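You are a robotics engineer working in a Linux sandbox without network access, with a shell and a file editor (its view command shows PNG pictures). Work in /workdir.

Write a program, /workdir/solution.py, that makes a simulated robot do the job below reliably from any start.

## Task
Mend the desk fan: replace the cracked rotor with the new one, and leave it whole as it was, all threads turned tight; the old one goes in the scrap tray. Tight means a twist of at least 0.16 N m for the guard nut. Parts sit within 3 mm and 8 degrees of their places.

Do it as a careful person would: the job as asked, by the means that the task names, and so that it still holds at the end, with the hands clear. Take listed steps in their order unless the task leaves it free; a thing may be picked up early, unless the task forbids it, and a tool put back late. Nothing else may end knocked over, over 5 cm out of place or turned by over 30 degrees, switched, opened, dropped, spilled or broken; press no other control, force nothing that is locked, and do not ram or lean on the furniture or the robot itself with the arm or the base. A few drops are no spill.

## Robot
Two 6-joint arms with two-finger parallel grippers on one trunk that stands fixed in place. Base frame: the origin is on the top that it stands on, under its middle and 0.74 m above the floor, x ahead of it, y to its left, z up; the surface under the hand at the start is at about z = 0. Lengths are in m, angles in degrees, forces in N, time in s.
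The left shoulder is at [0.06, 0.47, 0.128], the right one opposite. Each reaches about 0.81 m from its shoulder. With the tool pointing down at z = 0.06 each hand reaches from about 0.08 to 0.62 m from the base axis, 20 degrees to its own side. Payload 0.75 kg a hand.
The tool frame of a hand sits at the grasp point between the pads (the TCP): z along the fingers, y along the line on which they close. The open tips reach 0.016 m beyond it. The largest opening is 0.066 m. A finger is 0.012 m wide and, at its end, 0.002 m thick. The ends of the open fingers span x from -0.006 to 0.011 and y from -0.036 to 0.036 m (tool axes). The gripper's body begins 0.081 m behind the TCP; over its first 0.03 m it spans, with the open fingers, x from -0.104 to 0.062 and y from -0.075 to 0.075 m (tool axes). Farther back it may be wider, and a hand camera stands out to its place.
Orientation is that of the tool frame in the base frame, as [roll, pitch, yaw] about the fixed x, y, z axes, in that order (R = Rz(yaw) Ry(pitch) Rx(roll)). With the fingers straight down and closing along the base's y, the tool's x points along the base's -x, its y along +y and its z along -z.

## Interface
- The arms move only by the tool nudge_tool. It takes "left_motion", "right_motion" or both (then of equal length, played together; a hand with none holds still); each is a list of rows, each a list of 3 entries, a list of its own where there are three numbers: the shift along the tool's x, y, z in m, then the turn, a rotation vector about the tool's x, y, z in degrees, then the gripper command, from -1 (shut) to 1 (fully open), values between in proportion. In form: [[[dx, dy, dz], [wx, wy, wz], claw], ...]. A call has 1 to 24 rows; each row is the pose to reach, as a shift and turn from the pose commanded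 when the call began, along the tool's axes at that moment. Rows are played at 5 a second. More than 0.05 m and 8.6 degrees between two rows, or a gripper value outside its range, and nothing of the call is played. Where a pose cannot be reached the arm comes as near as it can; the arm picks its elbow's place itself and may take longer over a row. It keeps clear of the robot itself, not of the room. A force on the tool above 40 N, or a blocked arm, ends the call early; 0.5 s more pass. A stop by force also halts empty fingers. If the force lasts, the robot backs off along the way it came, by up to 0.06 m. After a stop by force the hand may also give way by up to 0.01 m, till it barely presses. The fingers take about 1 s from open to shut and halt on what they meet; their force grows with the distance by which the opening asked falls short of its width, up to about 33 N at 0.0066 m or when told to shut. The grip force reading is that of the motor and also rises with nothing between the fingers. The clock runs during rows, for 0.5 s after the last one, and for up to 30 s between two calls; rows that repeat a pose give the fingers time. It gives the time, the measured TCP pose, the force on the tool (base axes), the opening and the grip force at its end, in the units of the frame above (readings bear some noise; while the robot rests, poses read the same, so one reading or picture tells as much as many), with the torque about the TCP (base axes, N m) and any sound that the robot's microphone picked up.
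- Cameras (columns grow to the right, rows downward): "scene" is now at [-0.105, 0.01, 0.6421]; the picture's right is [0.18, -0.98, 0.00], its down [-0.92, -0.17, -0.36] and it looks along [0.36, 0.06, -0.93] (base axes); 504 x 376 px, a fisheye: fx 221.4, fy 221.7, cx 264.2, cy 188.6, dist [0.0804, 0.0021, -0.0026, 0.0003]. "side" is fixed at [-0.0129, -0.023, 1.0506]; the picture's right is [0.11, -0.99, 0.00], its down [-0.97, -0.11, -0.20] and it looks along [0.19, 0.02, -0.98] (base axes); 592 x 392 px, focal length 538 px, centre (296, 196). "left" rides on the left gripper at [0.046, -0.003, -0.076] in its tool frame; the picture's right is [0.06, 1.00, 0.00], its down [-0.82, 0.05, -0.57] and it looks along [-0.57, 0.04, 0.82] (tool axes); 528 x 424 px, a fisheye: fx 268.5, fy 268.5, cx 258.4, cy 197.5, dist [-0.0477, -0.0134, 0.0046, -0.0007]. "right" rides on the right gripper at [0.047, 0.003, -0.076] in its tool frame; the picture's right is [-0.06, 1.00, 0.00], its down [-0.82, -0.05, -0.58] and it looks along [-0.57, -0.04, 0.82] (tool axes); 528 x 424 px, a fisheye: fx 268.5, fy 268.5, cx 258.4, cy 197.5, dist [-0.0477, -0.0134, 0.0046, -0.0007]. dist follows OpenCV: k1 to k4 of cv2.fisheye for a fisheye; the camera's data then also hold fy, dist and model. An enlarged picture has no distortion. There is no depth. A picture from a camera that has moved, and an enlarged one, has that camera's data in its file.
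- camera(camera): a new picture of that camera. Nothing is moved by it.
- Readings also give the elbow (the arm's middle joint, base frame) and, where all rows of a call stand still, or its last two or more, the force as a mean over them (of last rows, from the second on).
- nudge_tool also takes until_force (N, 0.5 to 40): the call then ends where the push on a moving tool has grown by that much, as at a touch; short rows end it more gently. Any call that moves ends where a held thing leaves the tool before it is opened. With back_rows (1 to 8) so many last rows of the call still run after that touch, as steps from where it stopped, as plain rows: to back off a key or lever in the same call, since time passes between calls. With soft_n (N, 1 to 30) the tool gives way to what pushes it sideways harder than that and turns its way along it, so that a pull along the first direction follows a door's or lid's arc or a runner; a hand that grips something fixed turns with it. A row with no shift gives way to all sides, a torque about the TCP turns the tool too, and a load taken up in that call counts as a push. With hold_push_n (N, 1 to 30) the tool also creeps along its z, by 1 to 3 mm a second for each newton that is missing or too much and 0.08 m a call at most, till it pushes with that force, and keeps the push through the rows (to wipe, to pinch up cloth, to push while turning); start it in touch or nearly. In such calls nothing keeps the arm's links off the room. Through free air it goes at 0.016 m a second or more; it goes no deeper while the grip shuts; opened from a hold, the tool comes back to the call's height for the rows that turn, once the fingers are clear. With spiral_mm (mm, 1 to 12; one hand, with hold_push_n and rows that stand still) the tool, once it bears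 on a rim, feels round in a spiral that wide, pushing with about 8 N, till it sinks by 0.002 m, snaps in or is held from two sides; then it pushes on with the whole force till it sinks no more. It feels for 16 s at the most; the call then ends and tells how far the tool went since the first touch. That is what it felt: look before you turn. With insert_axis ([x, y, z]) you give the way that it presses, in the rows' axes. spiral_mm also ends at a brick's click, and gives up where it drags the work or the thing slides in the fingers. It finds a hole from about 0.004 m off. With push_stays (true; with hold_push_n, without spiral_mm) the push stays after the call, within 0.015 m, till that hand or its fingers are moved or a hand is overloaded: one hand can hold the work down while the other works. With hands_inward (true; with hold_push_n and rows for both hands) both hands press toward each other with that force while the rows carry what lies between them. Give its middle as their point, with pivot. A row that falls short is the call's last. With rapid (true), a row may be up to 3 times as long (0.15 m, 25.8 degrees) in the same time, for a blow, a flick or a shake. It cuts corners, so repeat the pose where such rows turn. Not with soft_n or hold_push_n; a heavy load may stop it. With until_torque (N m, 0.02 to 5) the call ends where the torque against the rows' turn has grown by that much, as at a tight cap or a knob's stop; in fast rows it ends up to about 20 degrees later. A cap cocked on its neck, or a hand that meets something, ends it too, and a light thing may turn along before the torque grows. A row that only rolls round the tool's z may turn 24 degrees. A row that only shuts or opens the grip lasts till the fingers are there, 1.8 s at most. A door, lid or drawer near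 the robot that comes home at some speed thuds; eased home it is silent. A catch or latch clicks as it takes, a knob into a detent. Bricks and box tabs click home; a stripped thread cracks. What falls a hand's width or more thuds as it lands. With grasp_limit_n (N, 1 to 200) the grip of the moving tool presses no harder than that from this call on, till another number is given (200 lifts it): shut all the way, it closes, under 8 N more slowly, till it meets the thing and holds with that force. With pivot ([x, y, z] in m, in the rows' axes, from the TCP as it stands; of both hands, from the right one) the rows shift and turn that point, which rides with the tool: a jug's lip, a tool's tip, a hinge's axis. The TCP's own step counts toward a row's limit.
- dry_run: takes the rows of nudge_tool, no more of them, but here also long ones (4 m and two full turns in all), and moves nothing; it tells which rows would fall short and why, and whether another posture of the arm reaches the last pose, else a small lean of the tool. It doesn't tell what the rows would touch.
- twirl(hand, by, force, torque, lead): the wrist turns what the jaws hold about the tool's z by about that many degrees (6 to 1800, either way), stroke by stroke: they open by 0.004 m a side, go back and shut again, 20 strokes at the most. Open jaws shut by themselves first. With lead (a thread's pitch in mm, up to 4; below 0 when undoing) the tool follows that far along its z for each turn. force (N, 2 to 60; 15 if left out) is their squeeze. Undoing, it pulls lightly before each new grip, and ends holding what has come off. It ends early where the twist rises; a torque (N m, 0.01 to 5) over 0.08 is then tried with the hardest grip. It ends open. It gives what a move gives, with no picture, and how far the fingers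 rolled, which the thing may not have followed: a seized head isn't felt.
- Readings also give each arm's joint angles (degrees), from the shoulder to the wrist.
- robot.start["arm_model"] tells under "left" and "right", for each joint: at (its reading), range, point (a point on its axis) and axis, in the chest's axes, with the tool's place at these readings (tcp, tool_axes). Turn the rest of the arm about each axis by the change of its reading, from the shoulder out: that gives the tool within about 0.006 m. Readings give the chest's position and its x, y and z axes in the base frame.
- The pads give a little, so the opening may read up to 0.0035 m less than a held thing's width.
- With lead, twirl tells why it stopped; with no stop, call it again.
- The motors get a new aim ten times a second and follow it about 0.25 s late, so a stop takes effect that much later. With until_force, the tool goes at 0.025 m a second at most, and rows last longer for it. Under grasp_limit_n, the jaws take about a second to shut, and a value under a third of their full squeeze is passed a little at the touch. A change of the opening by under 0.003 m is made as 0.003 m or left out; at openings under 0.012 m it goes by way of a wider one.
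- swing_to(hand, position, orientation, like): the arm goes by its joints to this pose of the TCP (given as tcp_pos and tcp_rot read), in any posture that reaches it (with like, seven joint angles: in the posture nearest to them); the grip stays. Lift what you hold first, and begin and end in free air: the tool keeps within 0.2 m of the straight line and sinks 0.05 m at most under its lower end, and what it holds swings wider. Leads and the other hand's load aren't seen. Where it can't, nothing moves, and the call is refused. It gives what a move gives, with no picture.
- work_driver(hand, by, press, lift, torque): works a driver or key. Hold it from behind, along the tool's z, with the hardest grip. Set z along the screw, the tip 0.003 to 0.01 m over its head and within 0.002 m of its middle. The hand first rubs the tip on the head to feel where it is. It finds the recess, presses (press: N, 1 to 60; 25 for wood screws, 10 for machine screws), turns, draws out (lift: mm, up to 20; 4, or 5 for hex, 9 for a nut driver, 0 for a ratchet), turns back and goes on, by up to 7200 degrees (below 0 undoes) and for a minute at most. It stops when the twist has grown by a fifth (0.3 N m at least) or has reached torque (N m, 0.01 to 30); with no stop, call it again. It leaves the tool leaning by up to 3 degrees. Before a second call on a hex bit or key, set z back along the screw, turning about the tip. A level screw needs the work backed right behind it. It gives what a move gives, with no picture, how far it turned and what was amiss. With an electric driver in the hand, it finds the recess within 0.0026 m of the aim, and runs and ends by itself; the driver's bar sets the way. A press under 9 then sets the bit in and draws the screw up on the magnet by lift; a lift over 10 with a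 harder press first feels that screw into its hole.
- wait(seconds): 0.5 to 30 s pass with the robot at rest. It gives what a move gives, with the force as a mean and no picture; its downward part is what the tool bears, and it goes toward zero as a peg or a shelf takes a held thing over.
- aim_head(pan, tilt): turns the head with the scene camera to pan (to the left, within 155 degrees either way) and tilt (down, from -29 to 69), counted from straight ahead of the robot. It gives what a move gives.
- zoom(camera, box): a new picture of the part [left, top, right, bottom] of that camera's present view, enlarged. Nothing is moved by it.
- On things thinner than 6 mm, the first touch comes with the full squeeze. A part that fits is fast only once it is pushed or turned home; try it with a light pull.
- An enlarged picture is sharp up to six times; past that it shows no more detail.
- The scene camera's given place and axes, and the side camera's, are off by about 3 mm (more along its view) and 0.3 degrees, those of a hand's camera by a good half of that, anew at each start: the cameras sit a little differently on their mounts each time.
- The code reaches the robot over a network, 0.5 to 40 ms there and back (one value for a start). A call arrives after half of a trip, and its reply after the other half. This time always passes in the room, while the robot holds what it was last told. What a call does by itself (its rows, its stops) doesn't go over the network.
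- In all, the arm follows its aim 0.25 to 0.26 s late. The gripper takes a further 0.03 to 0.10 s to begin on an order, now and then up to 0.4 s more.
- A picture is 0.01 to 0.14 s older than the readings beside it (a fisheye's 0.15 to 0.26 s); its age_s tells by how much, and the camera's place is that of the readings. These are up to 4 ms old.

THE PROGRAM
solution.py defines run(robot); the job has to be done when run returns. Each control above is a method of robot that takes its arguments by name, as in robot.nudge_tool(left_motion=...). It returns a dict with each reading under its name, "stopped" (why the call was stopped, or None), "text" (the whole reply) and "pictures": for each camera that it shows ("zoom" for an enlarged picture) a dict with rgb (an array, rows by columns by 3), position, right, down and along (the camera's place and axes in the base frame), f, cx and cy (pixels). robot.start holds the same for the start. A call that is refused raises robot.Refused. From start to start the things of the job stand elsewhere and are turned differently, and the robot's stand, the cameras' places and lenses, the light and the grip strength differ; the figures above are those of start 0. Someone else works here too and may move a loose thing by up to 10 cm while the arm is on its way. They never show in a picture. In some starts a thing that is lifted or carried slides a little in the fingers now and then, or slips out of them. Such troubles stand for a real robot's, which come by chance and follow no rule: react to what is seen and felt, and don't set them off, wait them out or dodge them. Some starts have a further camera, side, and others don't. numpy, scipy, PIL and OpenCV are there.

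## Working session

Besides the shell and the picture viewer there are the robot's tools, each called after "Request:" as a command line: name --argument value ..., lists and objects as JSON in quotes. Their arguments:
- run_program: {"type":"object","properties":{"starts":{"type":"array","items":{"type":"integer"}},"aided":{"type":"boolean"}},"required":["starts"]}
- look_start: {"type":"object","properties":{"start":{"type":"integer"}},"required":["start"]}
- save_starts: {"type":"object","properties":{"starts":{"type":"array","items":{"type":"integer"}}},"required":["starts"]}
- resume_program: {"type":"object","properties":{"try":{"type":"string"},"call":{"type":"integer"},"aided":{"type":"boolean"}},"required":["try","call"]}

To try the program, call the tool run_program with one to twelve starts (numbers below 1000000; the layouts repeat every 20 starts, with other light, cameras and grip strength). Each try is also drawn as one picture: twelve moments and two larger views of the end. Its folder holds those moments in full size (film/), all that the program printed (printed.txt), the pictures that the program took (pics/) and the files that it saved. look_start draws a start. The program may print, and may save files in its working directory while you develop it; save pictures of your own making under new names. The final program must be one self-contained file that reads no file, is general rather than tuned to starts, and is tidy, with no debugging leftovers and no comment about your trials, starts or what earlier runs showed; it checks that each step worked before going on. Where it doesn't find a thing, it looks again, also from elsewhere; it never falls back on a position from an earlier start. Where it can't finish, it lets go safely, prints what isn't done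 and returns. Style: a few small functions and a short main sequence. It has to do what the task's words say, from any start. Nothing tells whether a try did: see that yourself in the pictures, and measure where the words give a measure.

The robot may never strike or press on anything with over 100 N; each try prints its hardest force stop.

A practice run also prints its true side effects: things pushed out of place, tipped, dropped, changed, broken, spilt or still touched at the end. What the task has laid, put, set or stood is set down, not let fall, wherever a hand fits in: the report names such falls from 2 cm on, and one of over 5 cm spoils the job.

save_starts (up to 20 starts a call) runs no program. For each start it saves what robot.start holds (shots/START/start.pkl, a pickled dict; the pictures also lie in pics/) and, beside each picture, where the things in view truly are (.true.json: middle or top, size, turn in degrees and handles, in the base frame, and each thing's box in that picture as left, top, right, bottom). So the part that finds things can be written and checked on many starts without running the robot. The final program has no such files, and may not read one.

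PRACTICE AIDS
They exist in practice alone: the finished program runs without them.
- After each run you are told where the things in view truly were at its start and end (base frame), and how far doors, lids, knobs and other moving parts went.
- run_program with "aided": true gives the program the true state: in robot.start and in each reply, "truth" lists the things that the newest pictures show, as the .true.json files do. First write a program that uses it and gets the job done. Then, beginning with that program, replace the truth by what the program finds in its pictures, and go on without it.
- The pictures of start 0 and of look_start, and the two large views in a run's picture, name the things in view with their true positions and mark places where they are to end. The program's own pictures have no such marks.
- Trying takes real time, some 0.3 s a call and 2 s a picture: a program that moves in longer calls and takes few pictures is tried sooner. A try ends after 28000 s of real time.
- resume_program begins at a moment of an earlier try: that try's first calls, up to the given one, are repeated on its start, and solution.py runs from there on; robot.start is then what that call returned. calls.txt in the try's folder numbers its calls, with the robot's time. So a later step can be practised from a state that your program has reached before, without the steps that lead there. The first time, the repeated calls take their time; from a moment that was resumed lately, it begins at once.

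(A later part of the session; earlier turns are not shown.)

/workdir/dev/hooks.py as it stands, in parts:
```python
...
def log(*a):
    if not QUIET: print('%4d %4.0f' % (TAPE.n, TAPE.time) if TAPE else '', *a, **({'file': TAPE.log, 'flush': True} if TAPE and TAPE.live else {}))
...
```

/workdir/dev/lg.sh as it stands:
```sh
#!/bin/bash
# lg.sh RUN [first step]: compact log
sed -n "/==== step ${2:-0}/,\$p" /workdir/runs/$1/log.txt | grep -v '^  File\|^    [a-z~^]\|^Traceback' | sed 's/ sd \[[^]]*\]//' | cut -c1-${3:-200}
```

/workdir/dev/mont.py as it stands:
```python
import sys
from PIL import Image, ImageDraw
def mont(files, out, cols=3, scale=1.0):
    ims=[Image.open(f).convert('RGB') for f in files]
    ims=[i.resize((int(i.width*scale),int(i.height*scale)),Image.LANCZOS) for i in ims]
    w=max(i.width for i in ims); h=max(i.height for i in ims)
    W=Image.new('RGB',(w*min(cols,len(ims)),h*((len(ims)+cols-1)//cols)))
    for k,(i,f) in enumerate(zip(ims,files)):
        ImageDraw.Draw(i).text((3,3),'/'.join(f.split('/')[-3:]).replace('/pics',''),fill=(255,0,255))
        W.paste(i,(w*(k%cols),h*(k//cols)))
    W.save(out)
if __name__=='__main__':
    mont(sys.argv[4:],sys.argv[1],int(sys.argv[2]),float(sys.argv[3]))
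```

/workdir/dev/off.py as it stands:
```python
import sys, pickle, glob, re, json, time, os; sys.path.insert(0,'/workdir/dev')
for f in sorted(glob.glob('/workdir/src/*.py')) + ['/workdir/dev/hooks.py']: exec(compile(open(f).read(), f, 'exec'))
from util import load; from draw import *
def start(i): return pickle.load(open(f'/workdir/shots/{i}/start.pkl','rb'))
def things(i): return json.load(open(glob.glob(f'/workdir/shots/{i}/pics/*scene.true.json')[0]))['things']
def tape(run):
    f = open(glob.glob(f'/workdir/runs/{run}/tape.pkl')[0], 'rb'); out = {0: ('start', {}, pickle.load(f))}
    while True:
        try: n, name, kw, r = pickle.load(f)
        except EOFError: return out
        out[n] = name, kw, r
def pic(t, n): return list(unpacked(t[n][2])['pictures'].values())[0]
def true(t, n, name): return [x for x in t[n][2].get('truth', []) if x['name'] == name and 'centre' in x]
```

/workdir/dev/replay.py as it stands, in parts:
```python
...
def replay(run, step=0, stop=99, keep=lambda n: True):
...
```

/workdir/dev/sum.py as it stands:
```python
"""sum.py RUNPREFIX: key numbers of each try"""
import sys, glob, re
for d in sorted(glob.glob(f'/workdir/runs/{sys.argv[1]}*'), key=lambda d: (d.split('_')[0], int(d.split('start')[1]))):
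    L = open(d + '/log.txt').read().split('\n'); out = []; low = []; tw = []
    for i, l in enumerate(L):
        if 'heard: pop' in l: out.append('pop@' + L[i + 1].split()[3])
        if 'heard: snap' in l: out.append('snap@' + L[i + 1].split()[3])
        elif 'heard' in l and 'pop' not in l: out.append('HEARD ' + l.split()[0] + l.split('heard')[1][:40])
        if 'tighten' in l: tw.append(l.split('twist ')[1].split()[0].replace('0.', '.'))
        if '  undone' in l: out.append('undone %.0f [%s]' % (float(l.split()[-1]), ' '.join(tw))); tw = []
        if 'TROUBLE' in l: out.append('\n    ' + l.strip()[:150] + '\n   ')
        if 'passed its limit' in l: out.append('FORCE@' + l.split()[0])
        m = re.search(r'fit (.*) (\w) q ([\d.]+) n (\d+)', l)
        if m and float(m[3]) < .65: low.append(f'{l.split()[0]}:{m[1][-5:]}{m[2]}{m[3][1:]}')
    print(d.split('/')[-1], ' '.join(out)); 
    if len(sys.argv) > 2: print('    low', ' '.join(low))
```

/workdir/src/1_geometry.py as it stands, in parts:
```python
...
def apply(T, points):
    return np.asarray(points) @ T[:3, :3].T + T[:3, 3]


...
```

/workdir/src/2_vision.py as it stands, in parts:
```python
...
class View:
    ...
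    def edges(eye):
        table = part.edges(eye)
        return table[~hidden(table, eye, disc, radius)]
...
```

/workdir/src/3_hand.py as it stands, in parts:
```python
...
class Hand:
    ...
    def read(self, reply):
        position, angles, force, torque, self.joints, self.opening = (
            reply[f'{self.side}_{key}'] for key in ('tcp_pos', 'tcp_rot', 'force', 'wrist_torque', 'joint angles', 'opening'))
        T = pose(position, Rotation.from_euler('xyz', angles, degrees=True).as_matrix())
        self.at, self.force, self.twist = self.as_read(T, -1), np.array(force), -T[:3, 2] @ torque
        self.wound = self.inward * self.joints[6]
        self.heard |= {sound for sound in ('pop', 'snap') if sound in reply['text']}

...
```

Request:
run_program --starts '[21,24,29,31,32,33,38,25,34,35,36,41]' --aided true

```text
start 21: the program ran to its end; ended at 988 s after 658 calls; force stops 0; side effects: none; picture: runs/053_start21/film.png
truly, at the start (base frame, m): desk fan middle [0.292, 0.001, 0.053], turned -127.0 degrees; fan guard middle [0.292, 0.001, 0.104], turned -127.0 degrees; new rotor middle [0.252, -0.238, 0.014], turned -105.0 degrees; guard nut middle [0.346, 0.073, 0.106], turned -127.0 degrees; guard nut middle [0.237, -0.07, 0.106], turned -127.0 degrees; cracked rotor middle [0.289, 0.001, 0.078], turned -127.0 degrees; scrap tray top [0.26, 0.326, 0.004], turned -105.0 degrees; scrap tray middle [0.26, 0.326, 0.015], turned -105.0 degrees; leaflet middle [0.596, 0.017, 0.133], turned -92.0 degrees
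truly, at the end (base frame, m): desk fan middle [0.284, 0.014, 0.053], turned -128.0 degrees; fan guard middle [0.284, 0.014, 0.104], turned -128.0 degrees; new rotor middle [0.283, 0.012, 0.078], turned -94.0 degrees; guard nut middle [0.34, 0.085, 0.107], turned 18.0 degrees; guard nut middle [0.229, -0.057, 0.107], turned 22.0 degrees; cracked rotor middle [0.258, 0.333, 0.018], turned 143.0 degrees; scrap tray top [0.26, 0.326, 0.004], turned -105.0 degrees; scrap tray middle [0.26, 0.326, 0.015], turned -105.0 degrees
The fan is mended.

start 24: the program ran to its end; ended at 1098 s after 710 calls; force stops 0; side effects: none; picture: runs/053_start24/film.png
truly, at the start (base frame, m): desk fan middle [0.343, -0.041, 0.053], turned -76.0 degrees; fan guard middle [0.343, -0.041, 0.104], turned -76.0 degrees; new rotor middle [0.203, -0.321, 0.014], turned -124.0 degrees; guard nut middle [0.322, 0.046, 0.106], turned -76.0 degrees; guard nut middle [0.364, -0.129, 0.106], turned -76.0 degrees; cracked rotor middle [0.342, -0.043, 0.078], turned -76.0 degrees; scrap tray top [0.194, 0.219, 0.004], turned -109.0 degrees; scrap tray middle [0.194, 0.219, 0.015], turned -109.0 degrees; leaflet middle [0.587, -0.12, 0.133], turned -93.0 degrees
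truly, at the end (base frame, m): desk fan middle [0.352, -0.042, 0.053], turned -76.0 degrees; fan guard middle [0.352, -0.043, 0.104], turned -77.0 degrees; new rotor middle [0.35, -0.043, 0.078], turned -122.0 degrees; guard nut middle [0.331, 0.045, 0.107], turned 76.0 degrees; guard nut middle [0.373, -0.13, 0.107], turned 54.0 degrees; cracked rotor middle [0.193, 0.221, 0.018], turned -106.0 degrees; scrap tray top [0.194, 0.218, 0.004], turned -109.0 degrees; scrap tray middle [0.194, 0.218, 0.015], turned -109.0 degrees; leaflet middle [0.587, -0.12, 0.133], turned -93.0 degrees
The fan is mended.

start 29: the program ran to its end; ended at 1012 s after 678 calls; force stops 0; side effects: none; picture: runs/053_start29/film.png
truly, at the start (base frame, m): desk fan middle [0.308, -0.007, 0.053], turned -62.0 degrees; fan guard middle [0.308, -0.007, 0.104], turned -62.0 degrees; new rotor middle [0.284, -0.256, 0.014], turned -79.0 degrees; guard nut middle [0.265, 0.072, 0.106], turned -62.0 degrees; guard nut middle [0.35, -0.087, 0.106], turned -62.0 degrees; cracked rotor middle [0.307, -0.01, 0.078], turned -62.0 degrees; scrap tray top [0.227, 0.279, 0.004], turned -98.0 degrees; scrap tray middle [0.227, 0.279, 0.015], turned -98.0 degrees; leaflet middle [0.586, 0.089, 0.133], turned -96.0 degrees
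truly, at the end (base frame, m): desk fan middle [0.305, -0.004, 0.053], turned -53.0 degrees; fan guard middle [0.305, -0.003, 0.104], turned -53.0 degrees; new rotor middle [0.304, -0.006, 0.078], turned -57.0 degrees; guard nut middle [0.25, 0.068, 0.107], turned 71.0 degrees; guard nut middle [0.359, -0.076, 0.107], turned 74.0 degrees; cracked rotor middle [0.225, 0.286, 0.018], turned -137.0 degrees; scrap tray top [0.228, 0.278, 0.004], turned -98.0 degrees; scrap tray middle [0.228, 0.278, 0.015], turned -98.0 degrees
The fan is mended.

start 31: the program ran to its end; ended at 1077 s after 691 calls; force stops 0; side effects: none; picture: runs/053_start31/film.png
truly, at the start (base frame, m): desk fan middle [0.236, -0.013, 0.053], turned -46.0 degrees; fan guard middle [0.236, -0.013, 0.104], turned -46.0 degrees; new rotor middle [0.419, -0.299, 0.014], turned -150.0 degrees; guard nut middle [0.173, 0.052, 0.106], turned -46.0 degrees; guard nut middle [0.298, -0.078, 0.106], turned -46.0 degrees; cracked rotor middle [0.236, -0.015, 0.078], turned -46.0 degrees; scrap tray top [0.163, 0.232, 0.004], turned -88.0 degrees; scrap tray middle [0.163, 0.232, 0.015], turned -88.0 degrees; leaflet middle [0.535, 0.104, 0.133], turned -97.0 degrees
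truly, at the end (base frame, m): desk fan middle [0.23, -0.018, 0.053], turned -43.0 degrees; fan guard middle [0.229, -0.018, 0.104], turned -43.0 degrees; new rotor middle [0.228, -0.019, 0.078], turned -100.0 degrees; guard nut middle [0.164, 0.043, 0.107], turned 94.0 degrees; guard nut middle [0.296, -0.079, 0.107], turned 91.0 degrees; cracked rotor middle [0.155, 0.235, 0.018], turned -153.0 degrees; scrap tray top [0.164, 0.231, 0.004], turned -88.0 degrees; scrap tray middle [0.164, 0.231, 0.015], turned -88.0 degrees; leaflet middle [0.535, 0.104, 0.133], turned -97.0 degrees
The fan is mended.

start 32: the program ran to its end; ended at 990 s after 659 calls; force stops 0; side effects: none; picture: runs/053_start32/film.png
truly, at the start (base frame, m): desk fan middle [0.282, -0.047, 0.053], turned -74.0 degrees; fan guard middle [0.282, -0.047, 0.104], turned -74.0 degrees; new rotor middle [0.276, -0.275, 0.014], turned 128.0 degrees; guard nut middle [0.257, 0.039, 0.106], turned -74.0 degrees; guard nut middle [0.307, -0.133, 0.106], turned -74.0 degrees; cracked rotor middle [0.281, -0.049, 0.078], turned -74.0 degrees; scrap tray top [0.193, 0.225, 0.004], turned -80.0 degrees; leaflet middle [0.52, 0.004, 0.133], turned -91.0 degrees; scrap tray middle [0.193, 0.225, 0.015], turned -80.0 degrees
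truly, at the end (base frame, m): desk fan middle [0.289, -0.041, 0.053], turned -65.0 degrees; fan guard middle [0.29, -0.041, 0.104], turned -65.0 degrees; new rotor middle [0.289, -0.039, 0.078], turned 146.0 degrees; guard nut middle [0.252, 0.04, 0.107], turned 72.0 degrees; guard nut middle [0.327, -0.123, 0.107], turned 77.0 degrees; cracked rotor middle [0.192, 0.228, 0.018], turned -106.0 degrees; scrap tray top [0.193, 0.225, 0.004], turned -80.0 degrees; scrap tray middle [0.193, 0.225, 0.015], turned -80.0 degrees
The fan is mended.

start 33: the program ran to its end; ended at 1021 s after 661 calls; force stops 0; side effects: none; picture: runs/053_start33/film.png
truly, at the start (base frame, m): desk fan middle [0.315, -0.054, 0.053], turned -105.0 degrees; fan guard middle [0.315, -0.054, 0.104], turned -105.0 degrees; new rotor middle [0.146, -0.257, 0.014], turned -1.0 degrees; guard nut middle [0.338, 0.033, 0.106], turned -105.0 degrees; guard nut middle [0.292, -0.141, 0.106], turned -105.0 degrees; cracked rotor middle [0.313, -0.056, 0.078], turned -105.0 degrees; scrap tray top [0.29, 0.213, 0.004], turned -99.0 degrees; scrap tray middle [0.29, 0.213, 0.015], turned -99.0 degrees; leaflet middle [0.562, -0.047, 0.133], turned -90.0 degrees
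truly, at the end (base frame, m): desk fan middle [0.322, -0.049, 0.053], turned -107.0 degrees; fan guard middle [0.321, -0.049, 0.104], turned -108.0 degrees; new rotor middle [0.323, -0.051, 0.078], turned -15.0 degrees; guard nut middle [0.349, 0.037, 0.107], turned 52.0 degrees; guard nut middle [0.295, -0.135, 0.107], turned 43.0 degrees; cracked rotor middle [0.289, 0.207, 0.018], turned -43.0 degrees; scrap tray top [0.292, 0.211, 0.004], turned -99.0 degrees; scrap tray middle [0.292, 0.211, 0.015], turned -99.0 degrees
The fan is mended.

start 38: the program ran to its end; ended at 1048 s after 680 calls; force stops 0; side effects: none; picture: runs/053_start38/film.png
truly, at the start (base frame, m): desk fan middle [0.28, -0.03, 0.053], turned -104.0 degrees; fan guard middle [0.28, -0.03, 0.104], turned -104.0 degrees; new rotor middle [0.323, -0.251, 0.014], turned 170.0 degrees; guard nut middle [0.301, 0.058, 0.106], turned -104.0 degrees; guard nut middle [0.259, -0.117, 0.106], turned -104.0 degrees; cracked rotor middle [0.278, -0.031, 0.078], turned -104.0 degrees; scrap tray top [0.148, 0.232, 0.004], turned -117.0 degrees; leaflet middle [0.546, -0.013, 0.133], turned -87.0 degrees; scrap tray middle [0.148, 0.232, 0.015], turned -117.0 degrees
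truly, at the end (base frame, m): desk fan middle [0.292, -0.029, 0.053], turned -104.0 degrees; fan guard middle [0.292, -0.03, 0.104], turned -104.0 degrees; new rotor middle [0.29, -0.028, 0.078], turned -167.0 degrees; guard nut middle [0.314, 0.058, 0.107], turned 48.0 degrees; guard nut middle [0.27, -0.117, 0.106], turned 35.0 degrees; cracked rotor middle [0.148, 0.232, 0.018], turned -154.0 degrees; scrap tray top [0.148, 0.231, 0.004], turned -117.0 degrees; scrap tray middle [0.148, 0.231, 0.015], turned -117.0 degrees
The fan is mended.

start 25: the program ran to its end; ended at 1148 s after 743 calls; force stops 0; side effects: none; picture: runs/053_start25/film.png
truly, at the start (base frame, m): desk fan middle [0.368, -0.021, 0.053], turned -95.0 degrees; fan guard middle [0.368, -0.021, 0.104], turned -95.0 degrees; new rotor middle [0.352, -0.235, 0.014], turned -92.0 degrees; guard nut middle [0.376, 0.069, 0.106], turned -95.0 degrees; guard nut middle [0.361, -0.11, 0.106], turned -95.0 degrees; cracked rotor middle [0.366, -0.022, 0.078], turned -95.0 degrees; scrap tray top [0.219, 0.24, 0.004], turned -83.0 degrees; scrap tray middle [0.219, 0.24, 0.015], turned -83.0 degrees; leaflet middle [0.606, -0.013, 0.133], turned -94.0 degrees
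truly, at the end (base frame, m): desk fan middle [0.363, -0.04, 0.053], turned -98.0 degrees; fan guard middle [0.363, -0.04, 0.104], turned -98.0 degrees; new rotor middle [0.362, -0.042, 0.078], turned -74.0 degrees; guard nut middle [0.375, 0.049, 0.107], turned 58.0 degrees; guard nut middle [0.35, -0.129, 0.107], turned 37.0 degrees; cracked rotor middle [0.218, 0.239, 0.018], turned -94.0 degrees; scrap tray top [0.22, 0.239, 0.004], turned -83.0 degrees; scrap tray middle [0.22, 0.239, 0.015], turned -83.0 degrees
The fan is mended.

start 34: the program ran to its end; ended at 1181 s after 763 calls; force stops 0; side effects: none; picture: runs/053_start34/film.png
truly, at the start (base frame, m): desk fan middle [0.367, 0.022, 0.053], turned -110.0 degrees; fan guard middle [0.367, 0.022, 0.104], turned -110.0 degrees; new rotor middle [0.346, -0.275, 0.014], turned -13.0 degrees; guard nut middle [0.398, 0.106, 0.106], turned -110.0 degrees; guard nut middle [0.337, -0.063, 0.106], turned -110.0 degrees; cracked rotor middle [0.365, 0.02, 0.078], turned -110.0 degrees; scrap tray top [0.347, 0.262, 0.004], turned -91.0 degrees; scrap tray middle [0.347, 0.262, 0.015], turned -91.0 degrees; leaflet middle [0.622, 0.042, 0.133], turned -90.0 degrees
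truly, at the end (base frame, m): desk fan middle [0.366, 0.034, 0.053], turned -109.0 degrees; fan guard middle [0.366, 0.033, 0.104], turned -109.0 degrees; new rotor middle [0.368, 0.033, 0.078], turned 20.0 degrees; guard nut middle [0.395, 0.119, 0.107], turned 31.0 degrees; guard nut middle [0.337, -0.052, 0.107], turned 13.0 degrees; cracked rotor middle [0.348, 0.259, 0.018], turned -33.0 degrees; scrap tray top [0.347, 0.262, 0.004], turned -91.0 degrees; scrap tray middle [0.347, 0.262, 0.015], turned -91.0 degrees
Trouble in fitting the new rotor: the new rotor is not where it was
The fan is mended.

start 35: the program ran to its end; ended at 1240 s after 816 calls; force stops 0; side effects: none; picture: runs/053_start35/film.png
truly, at the start (base frame, m): desk fan middle [0.303, -0.092, 0.053], turned -102.0 degrees; fan guard middle [0.303, -0.092, 0.104], turned -102.0 degrees; new rotor middle [0.198, -0.312, 0.014], turned -120.0 degrees; guard nut middle [0.322, -0.004, 0.106], turned -102.0 degrees; guard nut middle [0.284, -0.18, 0.106], turned -102.0 degrees; cracked rotor middle [0.301, -0.094, 0.078], turned -102.0 degrees; scrap tray top [0.211, 0.193, 0.004], turned -122.0 degrees; scrap tray middle [0.211, 0.193, 0.015], turned -122.0 degrees; leaflet middle [0.572, -0.091, 0.133], turned -82.0 degrees
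truly, at the end (base frame, m): desk fan middle [0.311, -0.07, 0.053], turned -101.0 degrees; fan guard middle [0.311, -0.071, 0.104], turned -101.0 degrees; new rotor middle [0.309, -0.071, 0.078], turned -111.0 degrees; guard nut middle [0.327, 0.018, 0.107], turned 51.0 degrees; guard nut middle [0.294, -0.159, 0.107], turned 45.0 degrees; cracked rotor middle [0.209, 0.189, 0.018], turned -98.0 degrees; scrap tray top [0.211, 0.193, 0.004], turned -122.0 degrees; scrap tray middle [0.211, 0.193, 0.015], turned -122.0 degrees
Trouble in fitting the new rotor: the new rotor does not go on
The fan is mended.

start 36: the program ran to its end; ended at 1188 s after 757 calls; force stops 0; side effects: none; picture: runs/053_start36/film.png
truly, at the start (base frame, m): desk fan middle [0.345, 0.054, 0.053], turned -59.0 degrees; fan guard middle [0.345, 0.054, 0.104], turned -59.0 degrees; new rotor middle [0.367, -0.19, 0.014], turned -82.0 degrees; guard nut middle [0.298, 0.131, 0.106], turned -59.0 degrees; guard nut middle [0.391, -0.023, 0.106], turned -59.0 degrees; cracked rotor middle [0.344, 0.052, 0.078], turned -59.0 degrees; scrap tray top [0.32, 0.318, 0.004], turned -80.0 degrees; scrap tray middle [0.32, 0.318, 0.015], turned -80.0 degrees; leaflet middle [0.614, 0.083, 0.133], turned -87.0 degrees
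truly, at the end (base frame, m): desk fan middle [0.33, 0.041, 0.053], turned -71.0 degrees; fan guard middle [0.33, 0.04, 0.104], turned -71.0 degrees; new rotor middle [0.329, 0.038, 0.078], turned -72.0 degrees; guard nut middle [0.3, 0.126, 0.107], turned 76.0 degrees; guard nut middle [0.359, -0.044, 0.107], turned 58.0 degrees; cracked rotor middle [0.322, 0.31, 0.018], turned -69.0 degrees; scrap tray top [0.321, 0.318, 0.004], turned -80.0 degrees; scrap tray middle [0.321, 0.318, 0.015], turned -80.0 degrees
The fan is mended.

start 41: the program ran to its end; ended at 1043 s after 678 calls; force stops 0; side effects: none; picture: runs/053_start41/film.png
truly, at the start (base frame, m): desk fan middle [0.292, 0.001, 0.053], turned -127.0 degrees; fan guard middle [0.292, 0.001, 0.104], turned -127.0 degrees; new rotor middle [0.252, -0.238, 0.014], turned -105.0 degrees; guard nut middle [0.346, 0.073, 0.106], turned -127.0 degrees; guard nut middle [0.237, -0.07, 0.106], turned -127.0 degrees; cracked rotor middle [0.289, 0.001, 0.078], turned -127.0 degrees; scrap tray top [0.26, 0.326, 0.004], turned -105.0 degrees; scrap tray middle [0.26, 0.326, 0.015], turned -105.0 degrees; leaflet middle [0.596, 0.017, 0.133], turned -92.0 degrees
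truly, at the end (base frame, m): desk fan middle [0.297, 0.007, 0.053], turned -136.0 degrees; fan guard middle [0.297, 0.007, 0.104], turned -136.0 degrees; new rotor middle [0.295, 0.006, 0.078], turned -100.0 degrees; guard nut middle [0.361, 0.07, 0.107], turned 19.0 degrees; guard nut middle [0.232, -0.055, 0.107], turned 16.0 degrees; cracked rotor middle [0.26, 0.335, 0.018], turned 144.0 degrees; scrap tray top [0.26, 0.325, 0.004], turned -105.0 degrees; scrap tray middle [0.26, 0.325, 0.015], turned -105.0 degrees
The fan is mended.
```

```bash
cd /workdir && cp -r src bak/src053 && python3 dev/sum.py 053 low | cut -c1-420
```

```text
053_start21 pop@17 snap@9 undone 7 [.15 .31] undone 2 [.07 .43]
    low 192:fanl.54 339:rotorS.09
053_start24 pop@17 snap@9 undone -2 [.23 .32] undone 2 [.14 .41]
    low 87:fanr.63 87:fanr.54 201:fanl.48 358:rotorS.04
053_start25 pop@17 snap@9 undone 4 [.12 .34] undone 6 [.04 .36]
    low 117:fanr.58 117:fanr.41 227:fanl.60 377:rotorS.09 378:rotorS.13
053_start29 pop@11 snap@9 undone 11 [-.11 .23 .32] undone 9 [.13 .21 .37]
    low 82:fanr.64 82:fanr.55 188:fanl.57 335:rotorS.07
053_start31 pop@17 snap@12 undone 16 [.23 .38] undone 9 [.09 .34]
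    low 91:fanr.41 200:fanl.49 347:rotorS.14
053_start32 pop@14 snap@6 undone 11 [.18 .38] undone 11 [.09 .25 .33]
    low 92:fanr.49 198:fanl.53 274:fanr.61 276:fanr.60 340:rotorS.12 341:rotorS.09 421:fanr.56
053_start33 pop@23 snap@6 undone 11 [.15 .30] undone 4 [.28]
    low 84:fanr.59 190:fanl.59
053_start34 pop@17 
    394  592 TROUBLE fitting the new rotor the new rotor is not where it was
    snap@9 undone 2 [.08 .37] undone 7 [.23 .32]
    low 122:fanr.62 232:fanl.63 381:rotorS.09 394:rotorr.00 410:rotorS.09
053_start35 pop@20 
    454  658 TROUBLE fitting the new rotor the new rotor does not go on
    snap@6 undone 12 [.17 .44] undone 8 [.13 .15 .35]
    low 117:fanr.57 225:fanl.56 306:fanr.55 310:fanr.60 377:rotorS.05 489:rotorS.04 495:fanr.64 575:fanr.59
053_start36 pop@20 snap@9 undone 1 [.05 .36] undone -11 [.25 .33]
    low 124:fanr.54 236:fanl.48 384:rotorS.09
053_start38 pop@20 snap@9 undone -5 [.12 .26 .29] undone 1 [.09 .34]
    low 86:fanr.57 191:fanl.62
053_start41 pop@14 snap@9 undone 1 [.23 .33] undone 2 [.09 .34]
    low 202:fanl.59
```

```bash
cd /workdir && dev/lg.sh 053_start35 4 200 | sed -n 1,150p | grep -v 'fit fan S\|tilt' | cut -c1-190 | head -110
```

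```text
 369  562 ==== step 4 fitting the new rotor
 377  568   fit new rotor S q 0.05 n 119 d [4.2 -10.1 0.3 0.0 -0.0 -56.1] at [-205.8 -450.1 0.3] y-146 t0.0 TRUE [198.0 -312.0 14.0] y-120.0 t0
 378  568   fit new rotor S q 0.99 n 117 d [4.0 -0.4 -2.6 0.2 0.2 -40.3] at [199.0 -314.4 -2.6] y-130 t0.3 TRUE [198.0 -312.0 14.0] y-120.0 t0
 381  575   fit fan r q 0.77 n 168 d [2.2 4.5 -4.8 4.0 1.5 1.8] at [309.3 -69.8 94.2] y-97 t4.2 TRUE [308.0 -73.0 53.0] y-98.0 t0
 382  579   settle 1 [-1.8 -0.9 -1.3 -0.1 0.1 0.5] bias [-0.6 1.7 2.3 0.3 -0.1 0.1]
 383  579   fit fan r q 0.70 n 147 d [-0.8 1.6 2.2 -0.5 -0.3 -0.4] at [310.2 -72.5 96.3] y-97 t0.5 TRUE [308.0 -73.0 53.0] y-98.0 t0
 386  583   fit new rotor r q 1.00 n 98 d [0.5 1.4 -1.8 -2.9 -1.1 -0.8] at [199.6 -313.0 -1.8] y-11 t3.1 TRUE [198.0 -312.0 14.0] y-120.0 t0
 387  587   settle 1 [1.6 0.4 -0.5 -0.1 -0.1 0.0] bias [0.5 2.0 2.0 0.2 -0.2 0.1]
 388  587   fit new rotor r q 0.98 n 95 d [0.2 1.4 1.6 -0.2 -0.0 -0.1] at [198.2 -307.1 0.0] y-11 t0.2 TRUE [198.0 -312.0 14.0] y-120.0 t0
 391  593   settle 3 [0.8 0.1 1.2 0.2 -0.1 0.0] bias [0.7 0.7 1.6 0.2 -0.2 0.1]
 395  597   fit new rotor r q 0.95 n 82 d [-0.1 0.0 0.6 -0.3 -0.3 0.1] at [206.2 -299.3 24.6] y-11 t5.7 TRUE [205.0 -305.0 37.0] y-120.0 t6
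 397  600   fit new rotor r q 0.91 n 81 d [-0.0 0.1 0.0 0.0 -0.1 0.0] at [309.2 -74.8 120.8] y-1 t0.9 TRUE [309.0 -78.0 133.0] y-110.0 t3
 398  603   settle 1 [0.9 -0.0 0.7 -0.1 -0.0 -0.1] bias [1.3 0.7 2.0 0.2 -0.2 -0.0]
 399  603   fit new rotor r q 0.95 n 82 d [0.1 -0.0 -0.1 0.0 0.2 -0.1] at [309.6 -72.7 101.5] y-1 t0.3 TRUE [309.0 -76.0 114.0] y-110.0 t3
 399  603   fit fan r q 0.96 n 25 d [0.1 -0.6 0.0 0.0 0.0 0.2] at [310.3 -73.1 96.3] y-97 t0.5 TRUE [308.0 -73.0 53.0] y-98.0 t0
 400  605   settle 1 [0.1 -0.3 1.9 0.1 -0.0 0.1] bias [1.3 0.5 3.3 0.2 -0.2 0.1]
 401  605   fit new rotor r q 0.94 n 81 d [-0.1 -0.0 0.1 0.1 -0.0 0.1] at [310.3 -73.1 86.5] y-0 t0.6 TRUE [310.0 -77.0 99.0] y-110.0 t3
 401  605   fit fan r q 0.79 n 112 d [-0.7 0.9 -0.1 -0.0 -0.0 -0.0] at [309.6 -72.2 96.2] y-97 t0.6 TRUE [308.0 -73.0 53.0] y-98.0 t0
 403  610   settle 2 [-0.0 0.7 -0.1 0.0 -0.0 -0.0] bias [0.9 1.8 4.6 0.6 -0.5 0.1]
 404  611     sink [4.1] [310.0 -72.1 112.7] [-0.2  0.2  3. ]
 405  612     sink [2.4] [310.8 -71.3 110.3] [2.2 1.4 4.3]
 406  613     sink [0.2] [310.8 -71.3 110.1] [-4.1 -7.2  4.8]
 407  614     sink [0.0] [310.8 -71.3 110.1] [ 2.9  1.8 15.9]
 408  614   fit new rotor r q 0.95 n 82 d [0.0 0.0 -0.0 -0.1 0.1 -0.2] at [310.2 -73.2 78.5] y-1 t1.1 TRUE [310.0 -77.0 91.0] y-110.0 t3
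 408  614   gap 16.3
 409  615     sink [0.1] [310.9 -71.1 110.0] [ 3.   2.7 21.4]
 410  615   fit new rotor r q 0.96 n 82 d [0.0 -0.2 -0.0 -0.2 0.1 -0.0] at [310.3 -73.1 78.4] y-1 t1.2 TRUE [310.0 -77.0 91.0] y-110.0 t3
 410  615   gap 16.2
 411  615   fit new rotor r q 0.95 n 81 d [-0.1 -0.1 0.0 -0.3 -0.0 -0.0] at [310.2 -73.2 78.4] y-1 t1.5 TRUE [310.0 -77.0 91.0] y-110.0 t3
 411  615   gap 16.2
 412  618   settle 1 [0.1 0.2 -0.8 -0.1 0.1 0.1] bias [1.0 2.0 4.1 0.5 -0.4 0.2]
 413  618   fit new rotor r q 0.96 n 80 d [-0.1 0.0 0.1 -0.3 0.2 -0.1] at [309.7 -72.7 89.1] y-1 t0.7 TRUE [309.0 -76.0 102.0] y-110.0 t3
 413  618   fit fan r q 0.79 n 100 d [0.5 -0.2 0.3 -0.0 -0.0 -0.1] at [310.1 -72.4 96.5] y-97 t0.6 TRUE [308.0 -73.0 53.0] y-98.0 t0
 414  620   settle 1 [0.6 0.1 0.4 -0.1 0.2 0.0] bias [1.4 2.0 4.4 0.4 -0.3 0.2]
 415  621     sink [3.9] [310.0 -71.6 112.7] [-2.1 -5.1  2. ]
 416  622     sink [2.6] [309.8 -71.6 110.1] [-4.1 -7.1  3. ]
 417  623     sink [0.0] [309.8 -71.6 110.1] [-6.3 -9.9  5.3]
 418  624     sink [0.1] [309.9 -71.6 110.0] [-0.9 -2.3 15.9]
 419  624   fit new rotor r q 0.95 n 81 d [-0.1 0.0 0.0 0.1 -0.0 0.1] at [309.3 -73.3 78.5] y-0 t1.0 TRUE [309.0 -77.0 91.0] y-109.0 t3
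 419  624   gap 16.0
 420  625     sink [0.0] [309.9 -71.5 110.0] [-0.9 -4.7 16.3]
 421  626     sink [0.0] [309.9 -71.4 110.0] [ -9.4 -13.9  15.5]
 422  626   fit new rotor r q 0.94 n 81 d [0.0 -0.1 0.0 -0.1 0.0 -0.1] at [309.3 -73.2 78.5] y-0 t1.1 TRUE [309.0 -77.0 91.0] y-109.0 t3
 422  626   gap 16.0
 423  627     sink [0.1] [310.0 -71.2 109.9] [-10.5 -17.1  17. ]
 424  628     sink [0.0] [310.0 -71.1 109.9] [ -9.2 -13.5  22.6]
 425  628   fit new rotor r q 0.95 n 80 d [-0.2 0.1 0.0 -0.2 0.2 -0.0] at [309.2 -73.0 78.5] y-0 t1.5 TRUE [309.0 -77.0 91.0] y-109.0 t3
 425  628   gap 16.0
 426  631   settle 1 [0.7 -0.4 -1.6 0.1 0.1 0.1] bias [1.9 1.8 3.3 0.5 -0.3 0.3]
 427  631   fit new rotor r q 0.94 n 81 d [0.0 -0.1 0.0 -0.2 0.1 -0.0] at [309.7 -72.5 90.1] y-1 t0.9 TRUE [309.0 -76.0 103.0] y-110.0 t3
 427  631   fit fan r q 0.82 n 100 d [-0.3 0.1 -0.1 -0.0 -0.0 0.1] at [309.8 -72.3 96.4] y-97 t0.6 TRUE [308.0 -73.0 53.0] y-98.0 t0
 429  635   settle 2 [-0.6 0.2 -0.5 -0.1 0.0 0.0] bias [1.5 1.0 2.7 0.3 -0.2 0.2]
 430  636     sink [5.4] [310.4 -71.7 111.9] [-2.5 -2.7  2.2]
 431  637     sink [1.8] [310.4 -71.8 110.1] [-7.  -9.7  1.4]
 432  638     sink [0.0] [310.4 -71.8 110.1] [-5.7 -8.2  7.8]
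 433  638   fit new rotor r q 0.95 n 81 d [0.1 -0.1 -0.0 0.1 0.0 0.0] at [309.8 -73.5 78.6] y-1 t1.1 TRUE [309.0 -77.0 91.0] y-110.0 t3
 433  638   gap 16.3
 434  639     sink [0.0] [310.5 -71.7 110.1] [ -6.2 -11.4  10.5]
 435  640     sink [0.1] [310.5 -71.6 110.0] [ -8.7 -13.4  12.4]
 436  640   fit new rotor r q 0.95 n 81 d [0.0 0.0 0.1 0.0 -0.1 -0.1] at [309.9 -73.4 78.6] y-1 t1.3 TRUE [309.0 -77.0 91.0] y-110.0 t3
 436  640   gap 16.3
 437  641     sink [0.0] [310.5 -71.6 110.0] [ -6.3 -11.3  17. ]
 438  642     sink [0.0] [310.5 -71.5 110.0] [-5.6 -8.6 20.3]
 439  642   fit new rotor r q 0.94 n 81 d [-0.1 0.0 -0.0 0.0 0.1 0.0] at [309.8 -73.3 78.6] y-1 t1.4 TRUE [309.0 -77.0 91.0] y-110.0 t3
 439  642   gap 16.2
 441  647   settle 2 [-0.2 0.2 -1.7 -0.2 0.2 0.0] bias [0.8 1.1 3.2 0.4 -0.2 0.1]
 442  647   fit new rotor r q 0.93 n 81 d [0.0 -0.0 0.0 -0.1 0.0 -0.0] at [310.4 -72.7 90.1] y-1 t0.7 TRUE [310.0 -77.0 102.0] y-110.0 t3
 442  647   fit fan r q 0.81 n 97 d [0.2 0.1 0.2 -0.0 -0.1 -0.0] at [310.0 -72.2 96.6] y-97 t0.7 TRUE [308.0 -73.0 53.0] y-98.0 t0
 444  651   settle 2 [0.3 0.1 -1.6 -0.1 0.1 0.0] bias [1.6 2.2 4.1 0.7 -0.4 0.2]
 445  652     sink [6.1] [309.9 -71.7 112.5] [ -7.9 -12.4  -2.9]
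 446  653     sink [0.6] [310.3 -70.7 111.9] [0.7 1.3 5.1]
 447  654     sink [1.9] [310.4 -71.0 110.0] [ -5.2 -10.4   4.8]
 448  655     sink [0.0] [310.4 -70.9 110.0] [-1.6 -3.3 13.2]
 449  655   fit new rotor r q 0.94 n 81 d [-0.1 -0.1 0.0 -0.1 -0.0 -0.0] at [309.9 -72.7 78.6] y-1 t1.2 TRUE [309.0 -76.0 91.0] y-110.0 t3
 449  655   gap 16.1
 450  656     sink [0.0] [310.4 -70.8 110.0] [ -7.  -11.7  10.4]
 451  657     sink [0.1] [310.4 -70.7 109.9] [ -8.  -14.2  15.3]
 452  657   fit new rotor r q 0.94 n 81 d [0.1 0.1 -0.0 0.1 0.2 0.0] at [310.0 -72.4 78.5] y-1 t1.3 TRUE [309.0 -76.0 91.0] y-110.0 t3
 452  657   gap 15.9
 453  658     sink [0.1] [310.5 -70.4 109.8] [-3.4 -7.6 23.5]
 454  658   fit new rotor r q 0.95 n 82 d [-0.2 -0.3 0.1 -0.6 0.5 -0.1] at [309.9 -72.4 78.5] y-1 t1.9 TRUE [309.0 -76.0 91.0] y-110.0 t3
 454  658   gap 16.0
 454  658 TROUBLE fitting the new rotor the new rotor does not go on
 462  670   free ahead 0.453
 462  670   spot [351.0 -464.0 0.0] margin 0.010
 464  674   fit new rotor r q 0.99 n 83 d [-0.6 -0.2 -3.3 0.0 1.5 -2.5] at [347.4 -466.1 42.5] y-60 t1.8 TRUE [346.0 -464.0 56.0] y-168.0 t3
 465  676   settle 1 [-0.6 -2.4 -2.7 -0.7 0.2 -0.2] bias [1.2 0.6 2.3 0.2 -0.2 0.1]
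 466  677     sink [3.5] [351.1 -461.6 57.9] [0.8 0.5 5.2]
 467  678     sink [3.9] [349.7 -461.2 54.0] [ 0.7 -0.7  5.8]
 468  679     sink [4.9] [348.5 -461.1 49.1] [-3.5  1.4  1.8]
 469  680     sink [3.0] [349.1 -461.6 46.1] [-0.4 -0.4  5.2]
 470  681     sink [4.4] [349.5 -461.8 41.7] [0.9 0.3 5.6]
 471  682     sink [3.3] [350.1 -461.9 38.4] [0.8 0.5 5.7]
 472  682     sink [1.1] [350.3 -461.9 37.3] [ 0.6 -0.3 12.1]
 473  683     sink [2.5] [351.3 -461.2 34.8] [ 0.  -0.1 15.4]
 474  684     sink [0.5] [352.0 -461.2 34.3] [-2.5 -0.1 25. ]
 474  684   down [-0.5 2.7 -0.4 0.7 1.4 -0.2] [-2.5 -0.1 25. ]
 480  691     true [('k fan', [0.308, -0.073, 0.053], -98.0, 0), ('rotor', [0.348, -0.459, 0.014], -167.0, 0)]
 489  700   fit new rotor S q 0.04 n 116 d [7.1 -0.5 0.0 -0.0 0.0 28.1] at [-202.9 -443.5 0.0] y-62 t0.0 TRUE [348.0 -459.0 14.0] y-167.0 t0
 490  700   fit new rotor S q 1.00 n 119 d [8.0 -4.1 -3.0 0.0 0.1 32.9] at [350.0 -465.1 -3.0] y-57 t0.1 TRUE [348.0 -459.0 14.0] y-167.0 t0
 493  707   fit fan r q 0.70 n 162 d [0.3 1.5 -1.5 -3.6 -1.4 -0.7] at [307.6 -72.7 97.5] y-99 t3.8 TRUE [308.0 -73.0 53.0] y-98.0 t0
 494  711   settle 1 [0.4 -0.5 1.4 0.4 -0.0 -0.1] bias [1.5 0.2 3.2 0.4 -0.2 -0.0]
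 495  711   fit fan r q 0.64 n 146 d [-0.1 0.3 1.0 0.1 -0.2 0.6] at [305.9 -68.6 98.6] y-99 t0.2 TRUE [308.0 -73.0 53.0] y-98.0 t0
 498  717   fit new rotor r q 1.00 n 110 d [0.2 5.4 -1.0 0.3 -0.2 -1.0] at [350.2 -459.7 -1.0] y-58 t0.3 TRUE [348.0 -459.0 14.0] y-167.0 t0
 500  722   settle 2 [-0.5 1.0 -0.3 -0.1 -0.1 -0.1] bias [0.7 0.9 0.6 0.0 -0.1 0.0]
 501  722   fit new rotor r q 1.00 n 99 d [0.4 0.0 1.1 -0.1 -0.2 -0.1] at [350.3 -460.1 0.1] y-58 t0.2 TRUE [348.0 -459.0 14.0] y-167.0 t0
 502  725   settle 1 [-0.1 -0.1 -0.2 -0.3 -0.0 -0.1] bias [0.6 0.8 0.4 -0.1 -0.1 0.0]
 506  728   fit new rotor r q 0.99 n 85 d [-0.3 -0.1 0.1 -0.0 0.1 -0.1] at [358.4 -459.2 22.3] y-58 t4.4 TRUE [355.0 -458.0 35.0] y-167.0 t4
 509  736   fit new rotor r q 0.93 n 84 d [-0.4 -0.5 -0.1 -0.5 -0.0 -1.8] at [304.3 -68.8 121.2] y-2 t0.8 TRUE [304.0 -74.0 134.0] y-110.0 t1
 512  743   settle 3 [-0.7 -0.4 -1.6 -0.2 0.1 -0.1] bias [0.2 0.6 3.9 0.4 -0.2 -0.2]
```

```bash
cd /workdir && python3 dev/mont.py tmp_m.png 2 0.8 runs/053_start35/fits/0381_fan.jpg runs/053_start35/fits/0383_fan.jpg runs/053_start35/fits/0401_fan.jpg runs/053_start35/fits/0495_fan.jpg; cat dev/e_land.py
```

```text
exec(open('/workdir/dev/replay.py').read())
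QUIET = True
def stud(r, h): return NUT._replace(name='stud', edges=lambda eye: slab(circle(r, h, BRIGHT, 24), h, eye))
ims = []
for run in sys.argv[1:]:
    L = open(f'/workdir/runs/{run}/log.txt').read().split('==== step 6')
    if len(L) < 2: continue
    L = L[1].split('\n'); ns = {}; tops = []
    for a, b in zip(L, L[1:]):
        if 'misfit' in a and 'd nut' in b: ns[int(a.split()[0])] = b.split("'d nut'")[1]
        if 'fit nut' in a and 'fit fan' in b and a.split()[0] == b.split()[0] and float(a.split('at [')[1].split(']')[0].split()[2]) > 145: tops.append(int(a.split()[0]))
    calls = replay(run, 6, 8, lambda n: n in ns or n in tops)
    for n in sorted([*ns, *tops]):
        c = [x for x in calls if x[0] == n]; nut = c[-2][5]; _, view, part, guess, a, T, q, truth = c[-1]; R = inv(view.tool)[:3, :3]
        if n in tops:
            out = []; play_ = []
            for r, h in ((.0025, .008), (.0025, .006), (.0028, .007)):
                S, qs = fit(view, stud(r, h), T, .002, 0, .0001, .1); play_.append((inv(T) @ S)[:3, 3] * [1, 1, 0]); out.append('%s q %.2f' % (f1(R[:2] @ (S - T)[:3, 3] * 1000), qs))
                if h == .007:
                    DEBUG.clear(); refine(view, S, stud(r, h).edges, [.0001] * 3 + [.1] * 3, S, (2,)); u, v = view.pixels(S[:3, 3]).astype(int)
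                    im = cv2.resize(np.clip(view.rgb[v - 15:v + 15, u - 15:u + 15], 0, 255).astype(np.uint8), None, fx=8, fy=8, interpolation=cv2.INTER_CUBIC)
                    for p in DEBUG['uv']: cv2.circle(im, tuple(((p - [u - 15, v - 15] + .5) * 8).astype(int).tolist()), 1, (255, 0, 0), -1)
                    ims.append(im)
            print(run, n, '   stud', *out, flush=True); continue
        T2, q2 = fit(view, part, above(guess, nut[2, 3] - guess[2, 3] - .0064), .006, 0, .0003, .3)
        print(run, n, 'old', f1(R @ (nut - T)[:3, 3] * 1000), 'z', f1(R[:2] @ (nut - T2)[:3, 3] * 1000), 'stud', *[f1(R[:2] @ (nut - T2 @ pose(p))[:3, 3] * 1000) for p in play_], 'q %.2f/%.2f' % (q, q2), ns[n], flush=True)
ims += [ims[0] * 0] * (-len(ims) % 7)
cv2.imwrite('/workdir/tmp_m.png', np.vstack([np.hstack(ims[i:i + 7]) for i in range(0, len(ims), 7)])[..., ::-1])
```

View /workdir/tmp_m.png

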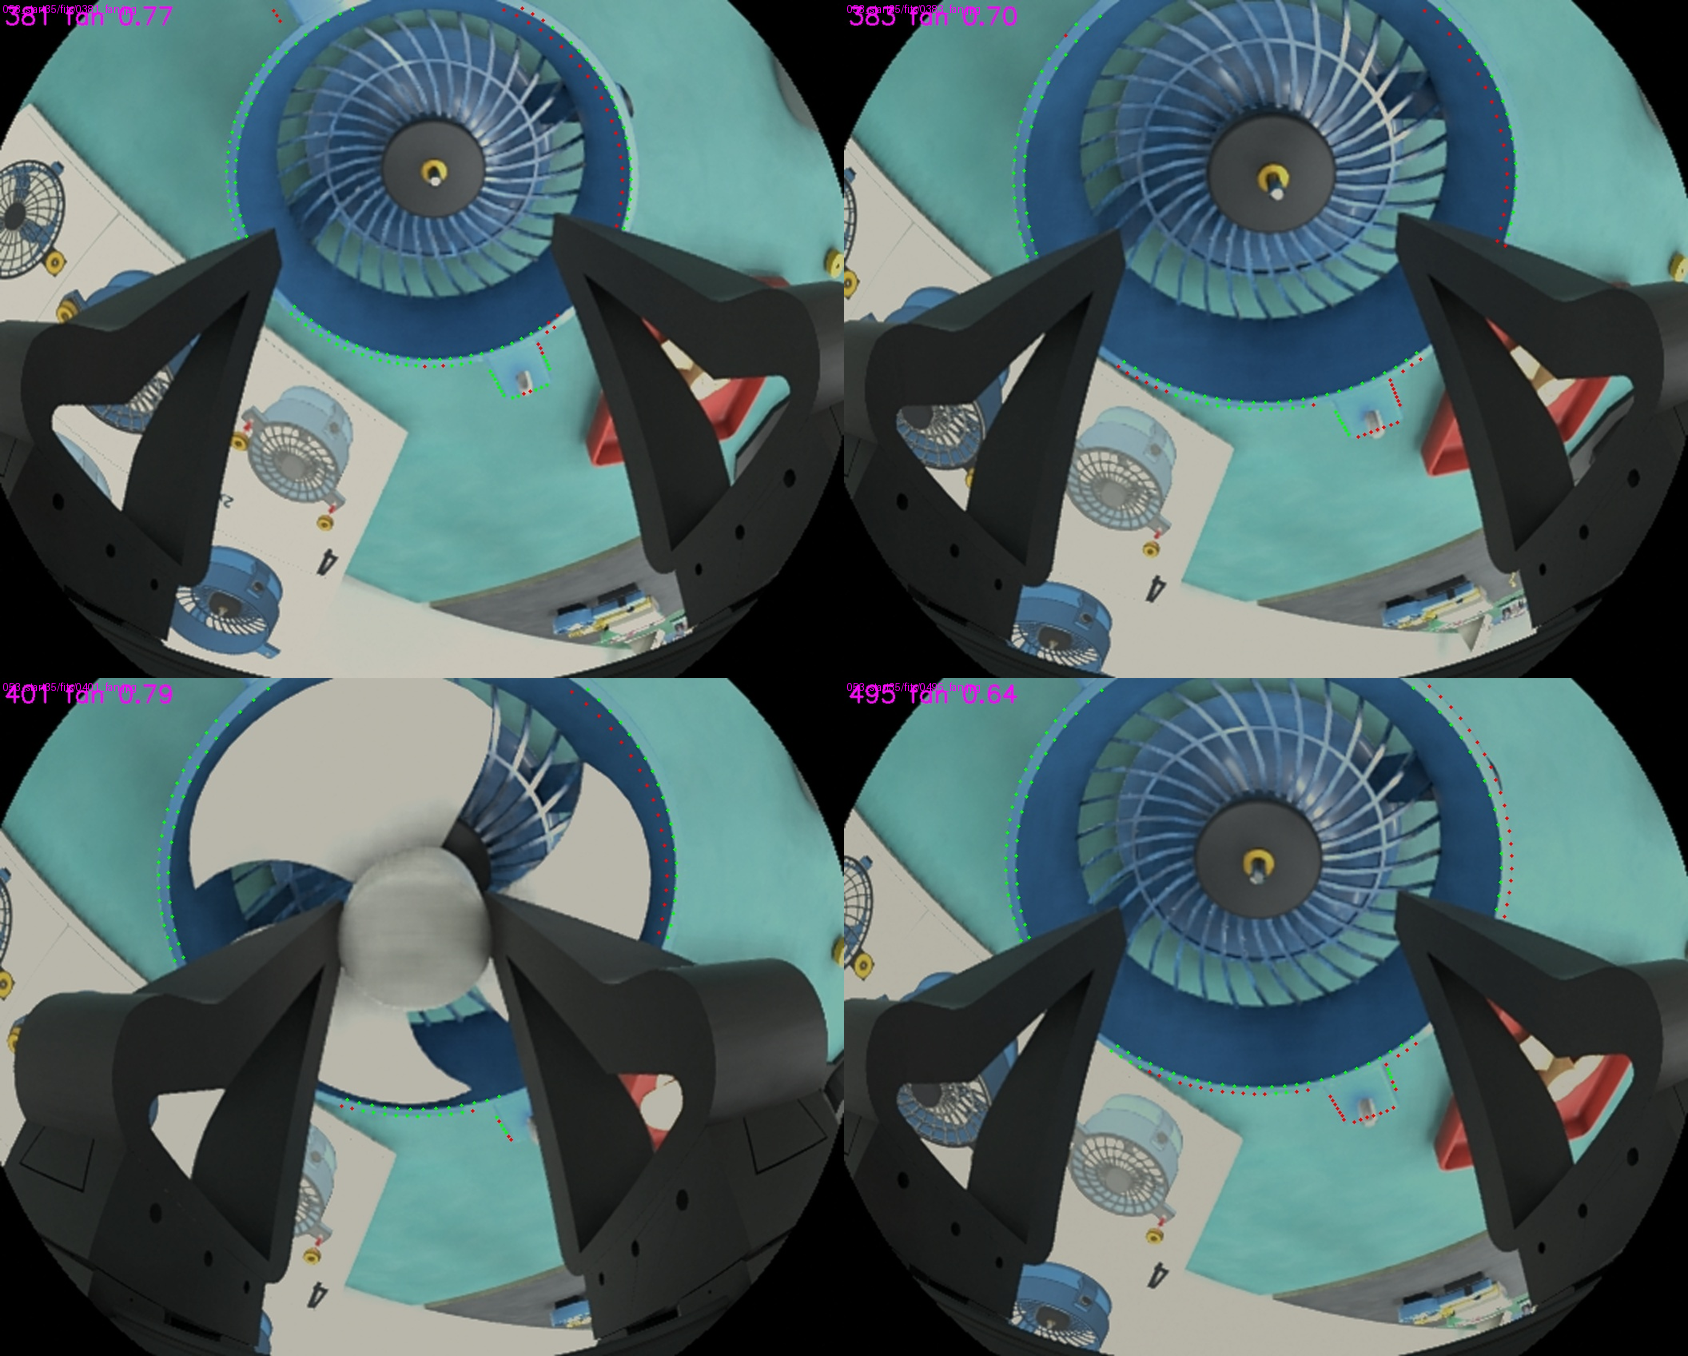

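```bash
cd /workdir && rm -f tmp_nuts_*.pkl && mkdir -p sets && cat > dev/mkset.py <<'E'
exec(open('/workdir/dev/replay.py').read())
run = sys.argv[1]; keep = []
L = open(f'/workdir/runs/{run}/log.txt').read().split('==== step 3')[1].split('==== step 6')[0].split('\n')
ns = {int(l.split()[0]) for l in L if 'fit fan' in l}
for n, view, part, guess, a, T, q, truth in replay(run, 3, 6, lambda n: n in ns):
    if part.name == 'fan':
        d = dict(vars(view)); d['hand'] = bool(view.hand); d.pop('tones'); d['rgb'] = d['rgb'].astype(np.float16)
        keep.append((run, n, d, part.edges(apply(inv(T), view.eye)), guess, a, T, q, truth))
pickle.dump(keep, open(f'/workdir/sets/fan_{run}.pkl', 'wb')); print(run, len(keep))
E
for r in $(ls runs | grep '^053') 052_start7 052_start8 052_start3 052_start19; do timeout 100 python3 dev/mkset.py $r; done
```

```text
053_start21 15
053_start24 15
053_start25 15
053_start29 15
053_start31 15
053_start32 15
053_start33 15
053_start34 18
053_start35 23
053_start36 15
053_start38 15
053_start41 15
052_start7 15
052_start8 15
052_start3 15
052_start19 15
```

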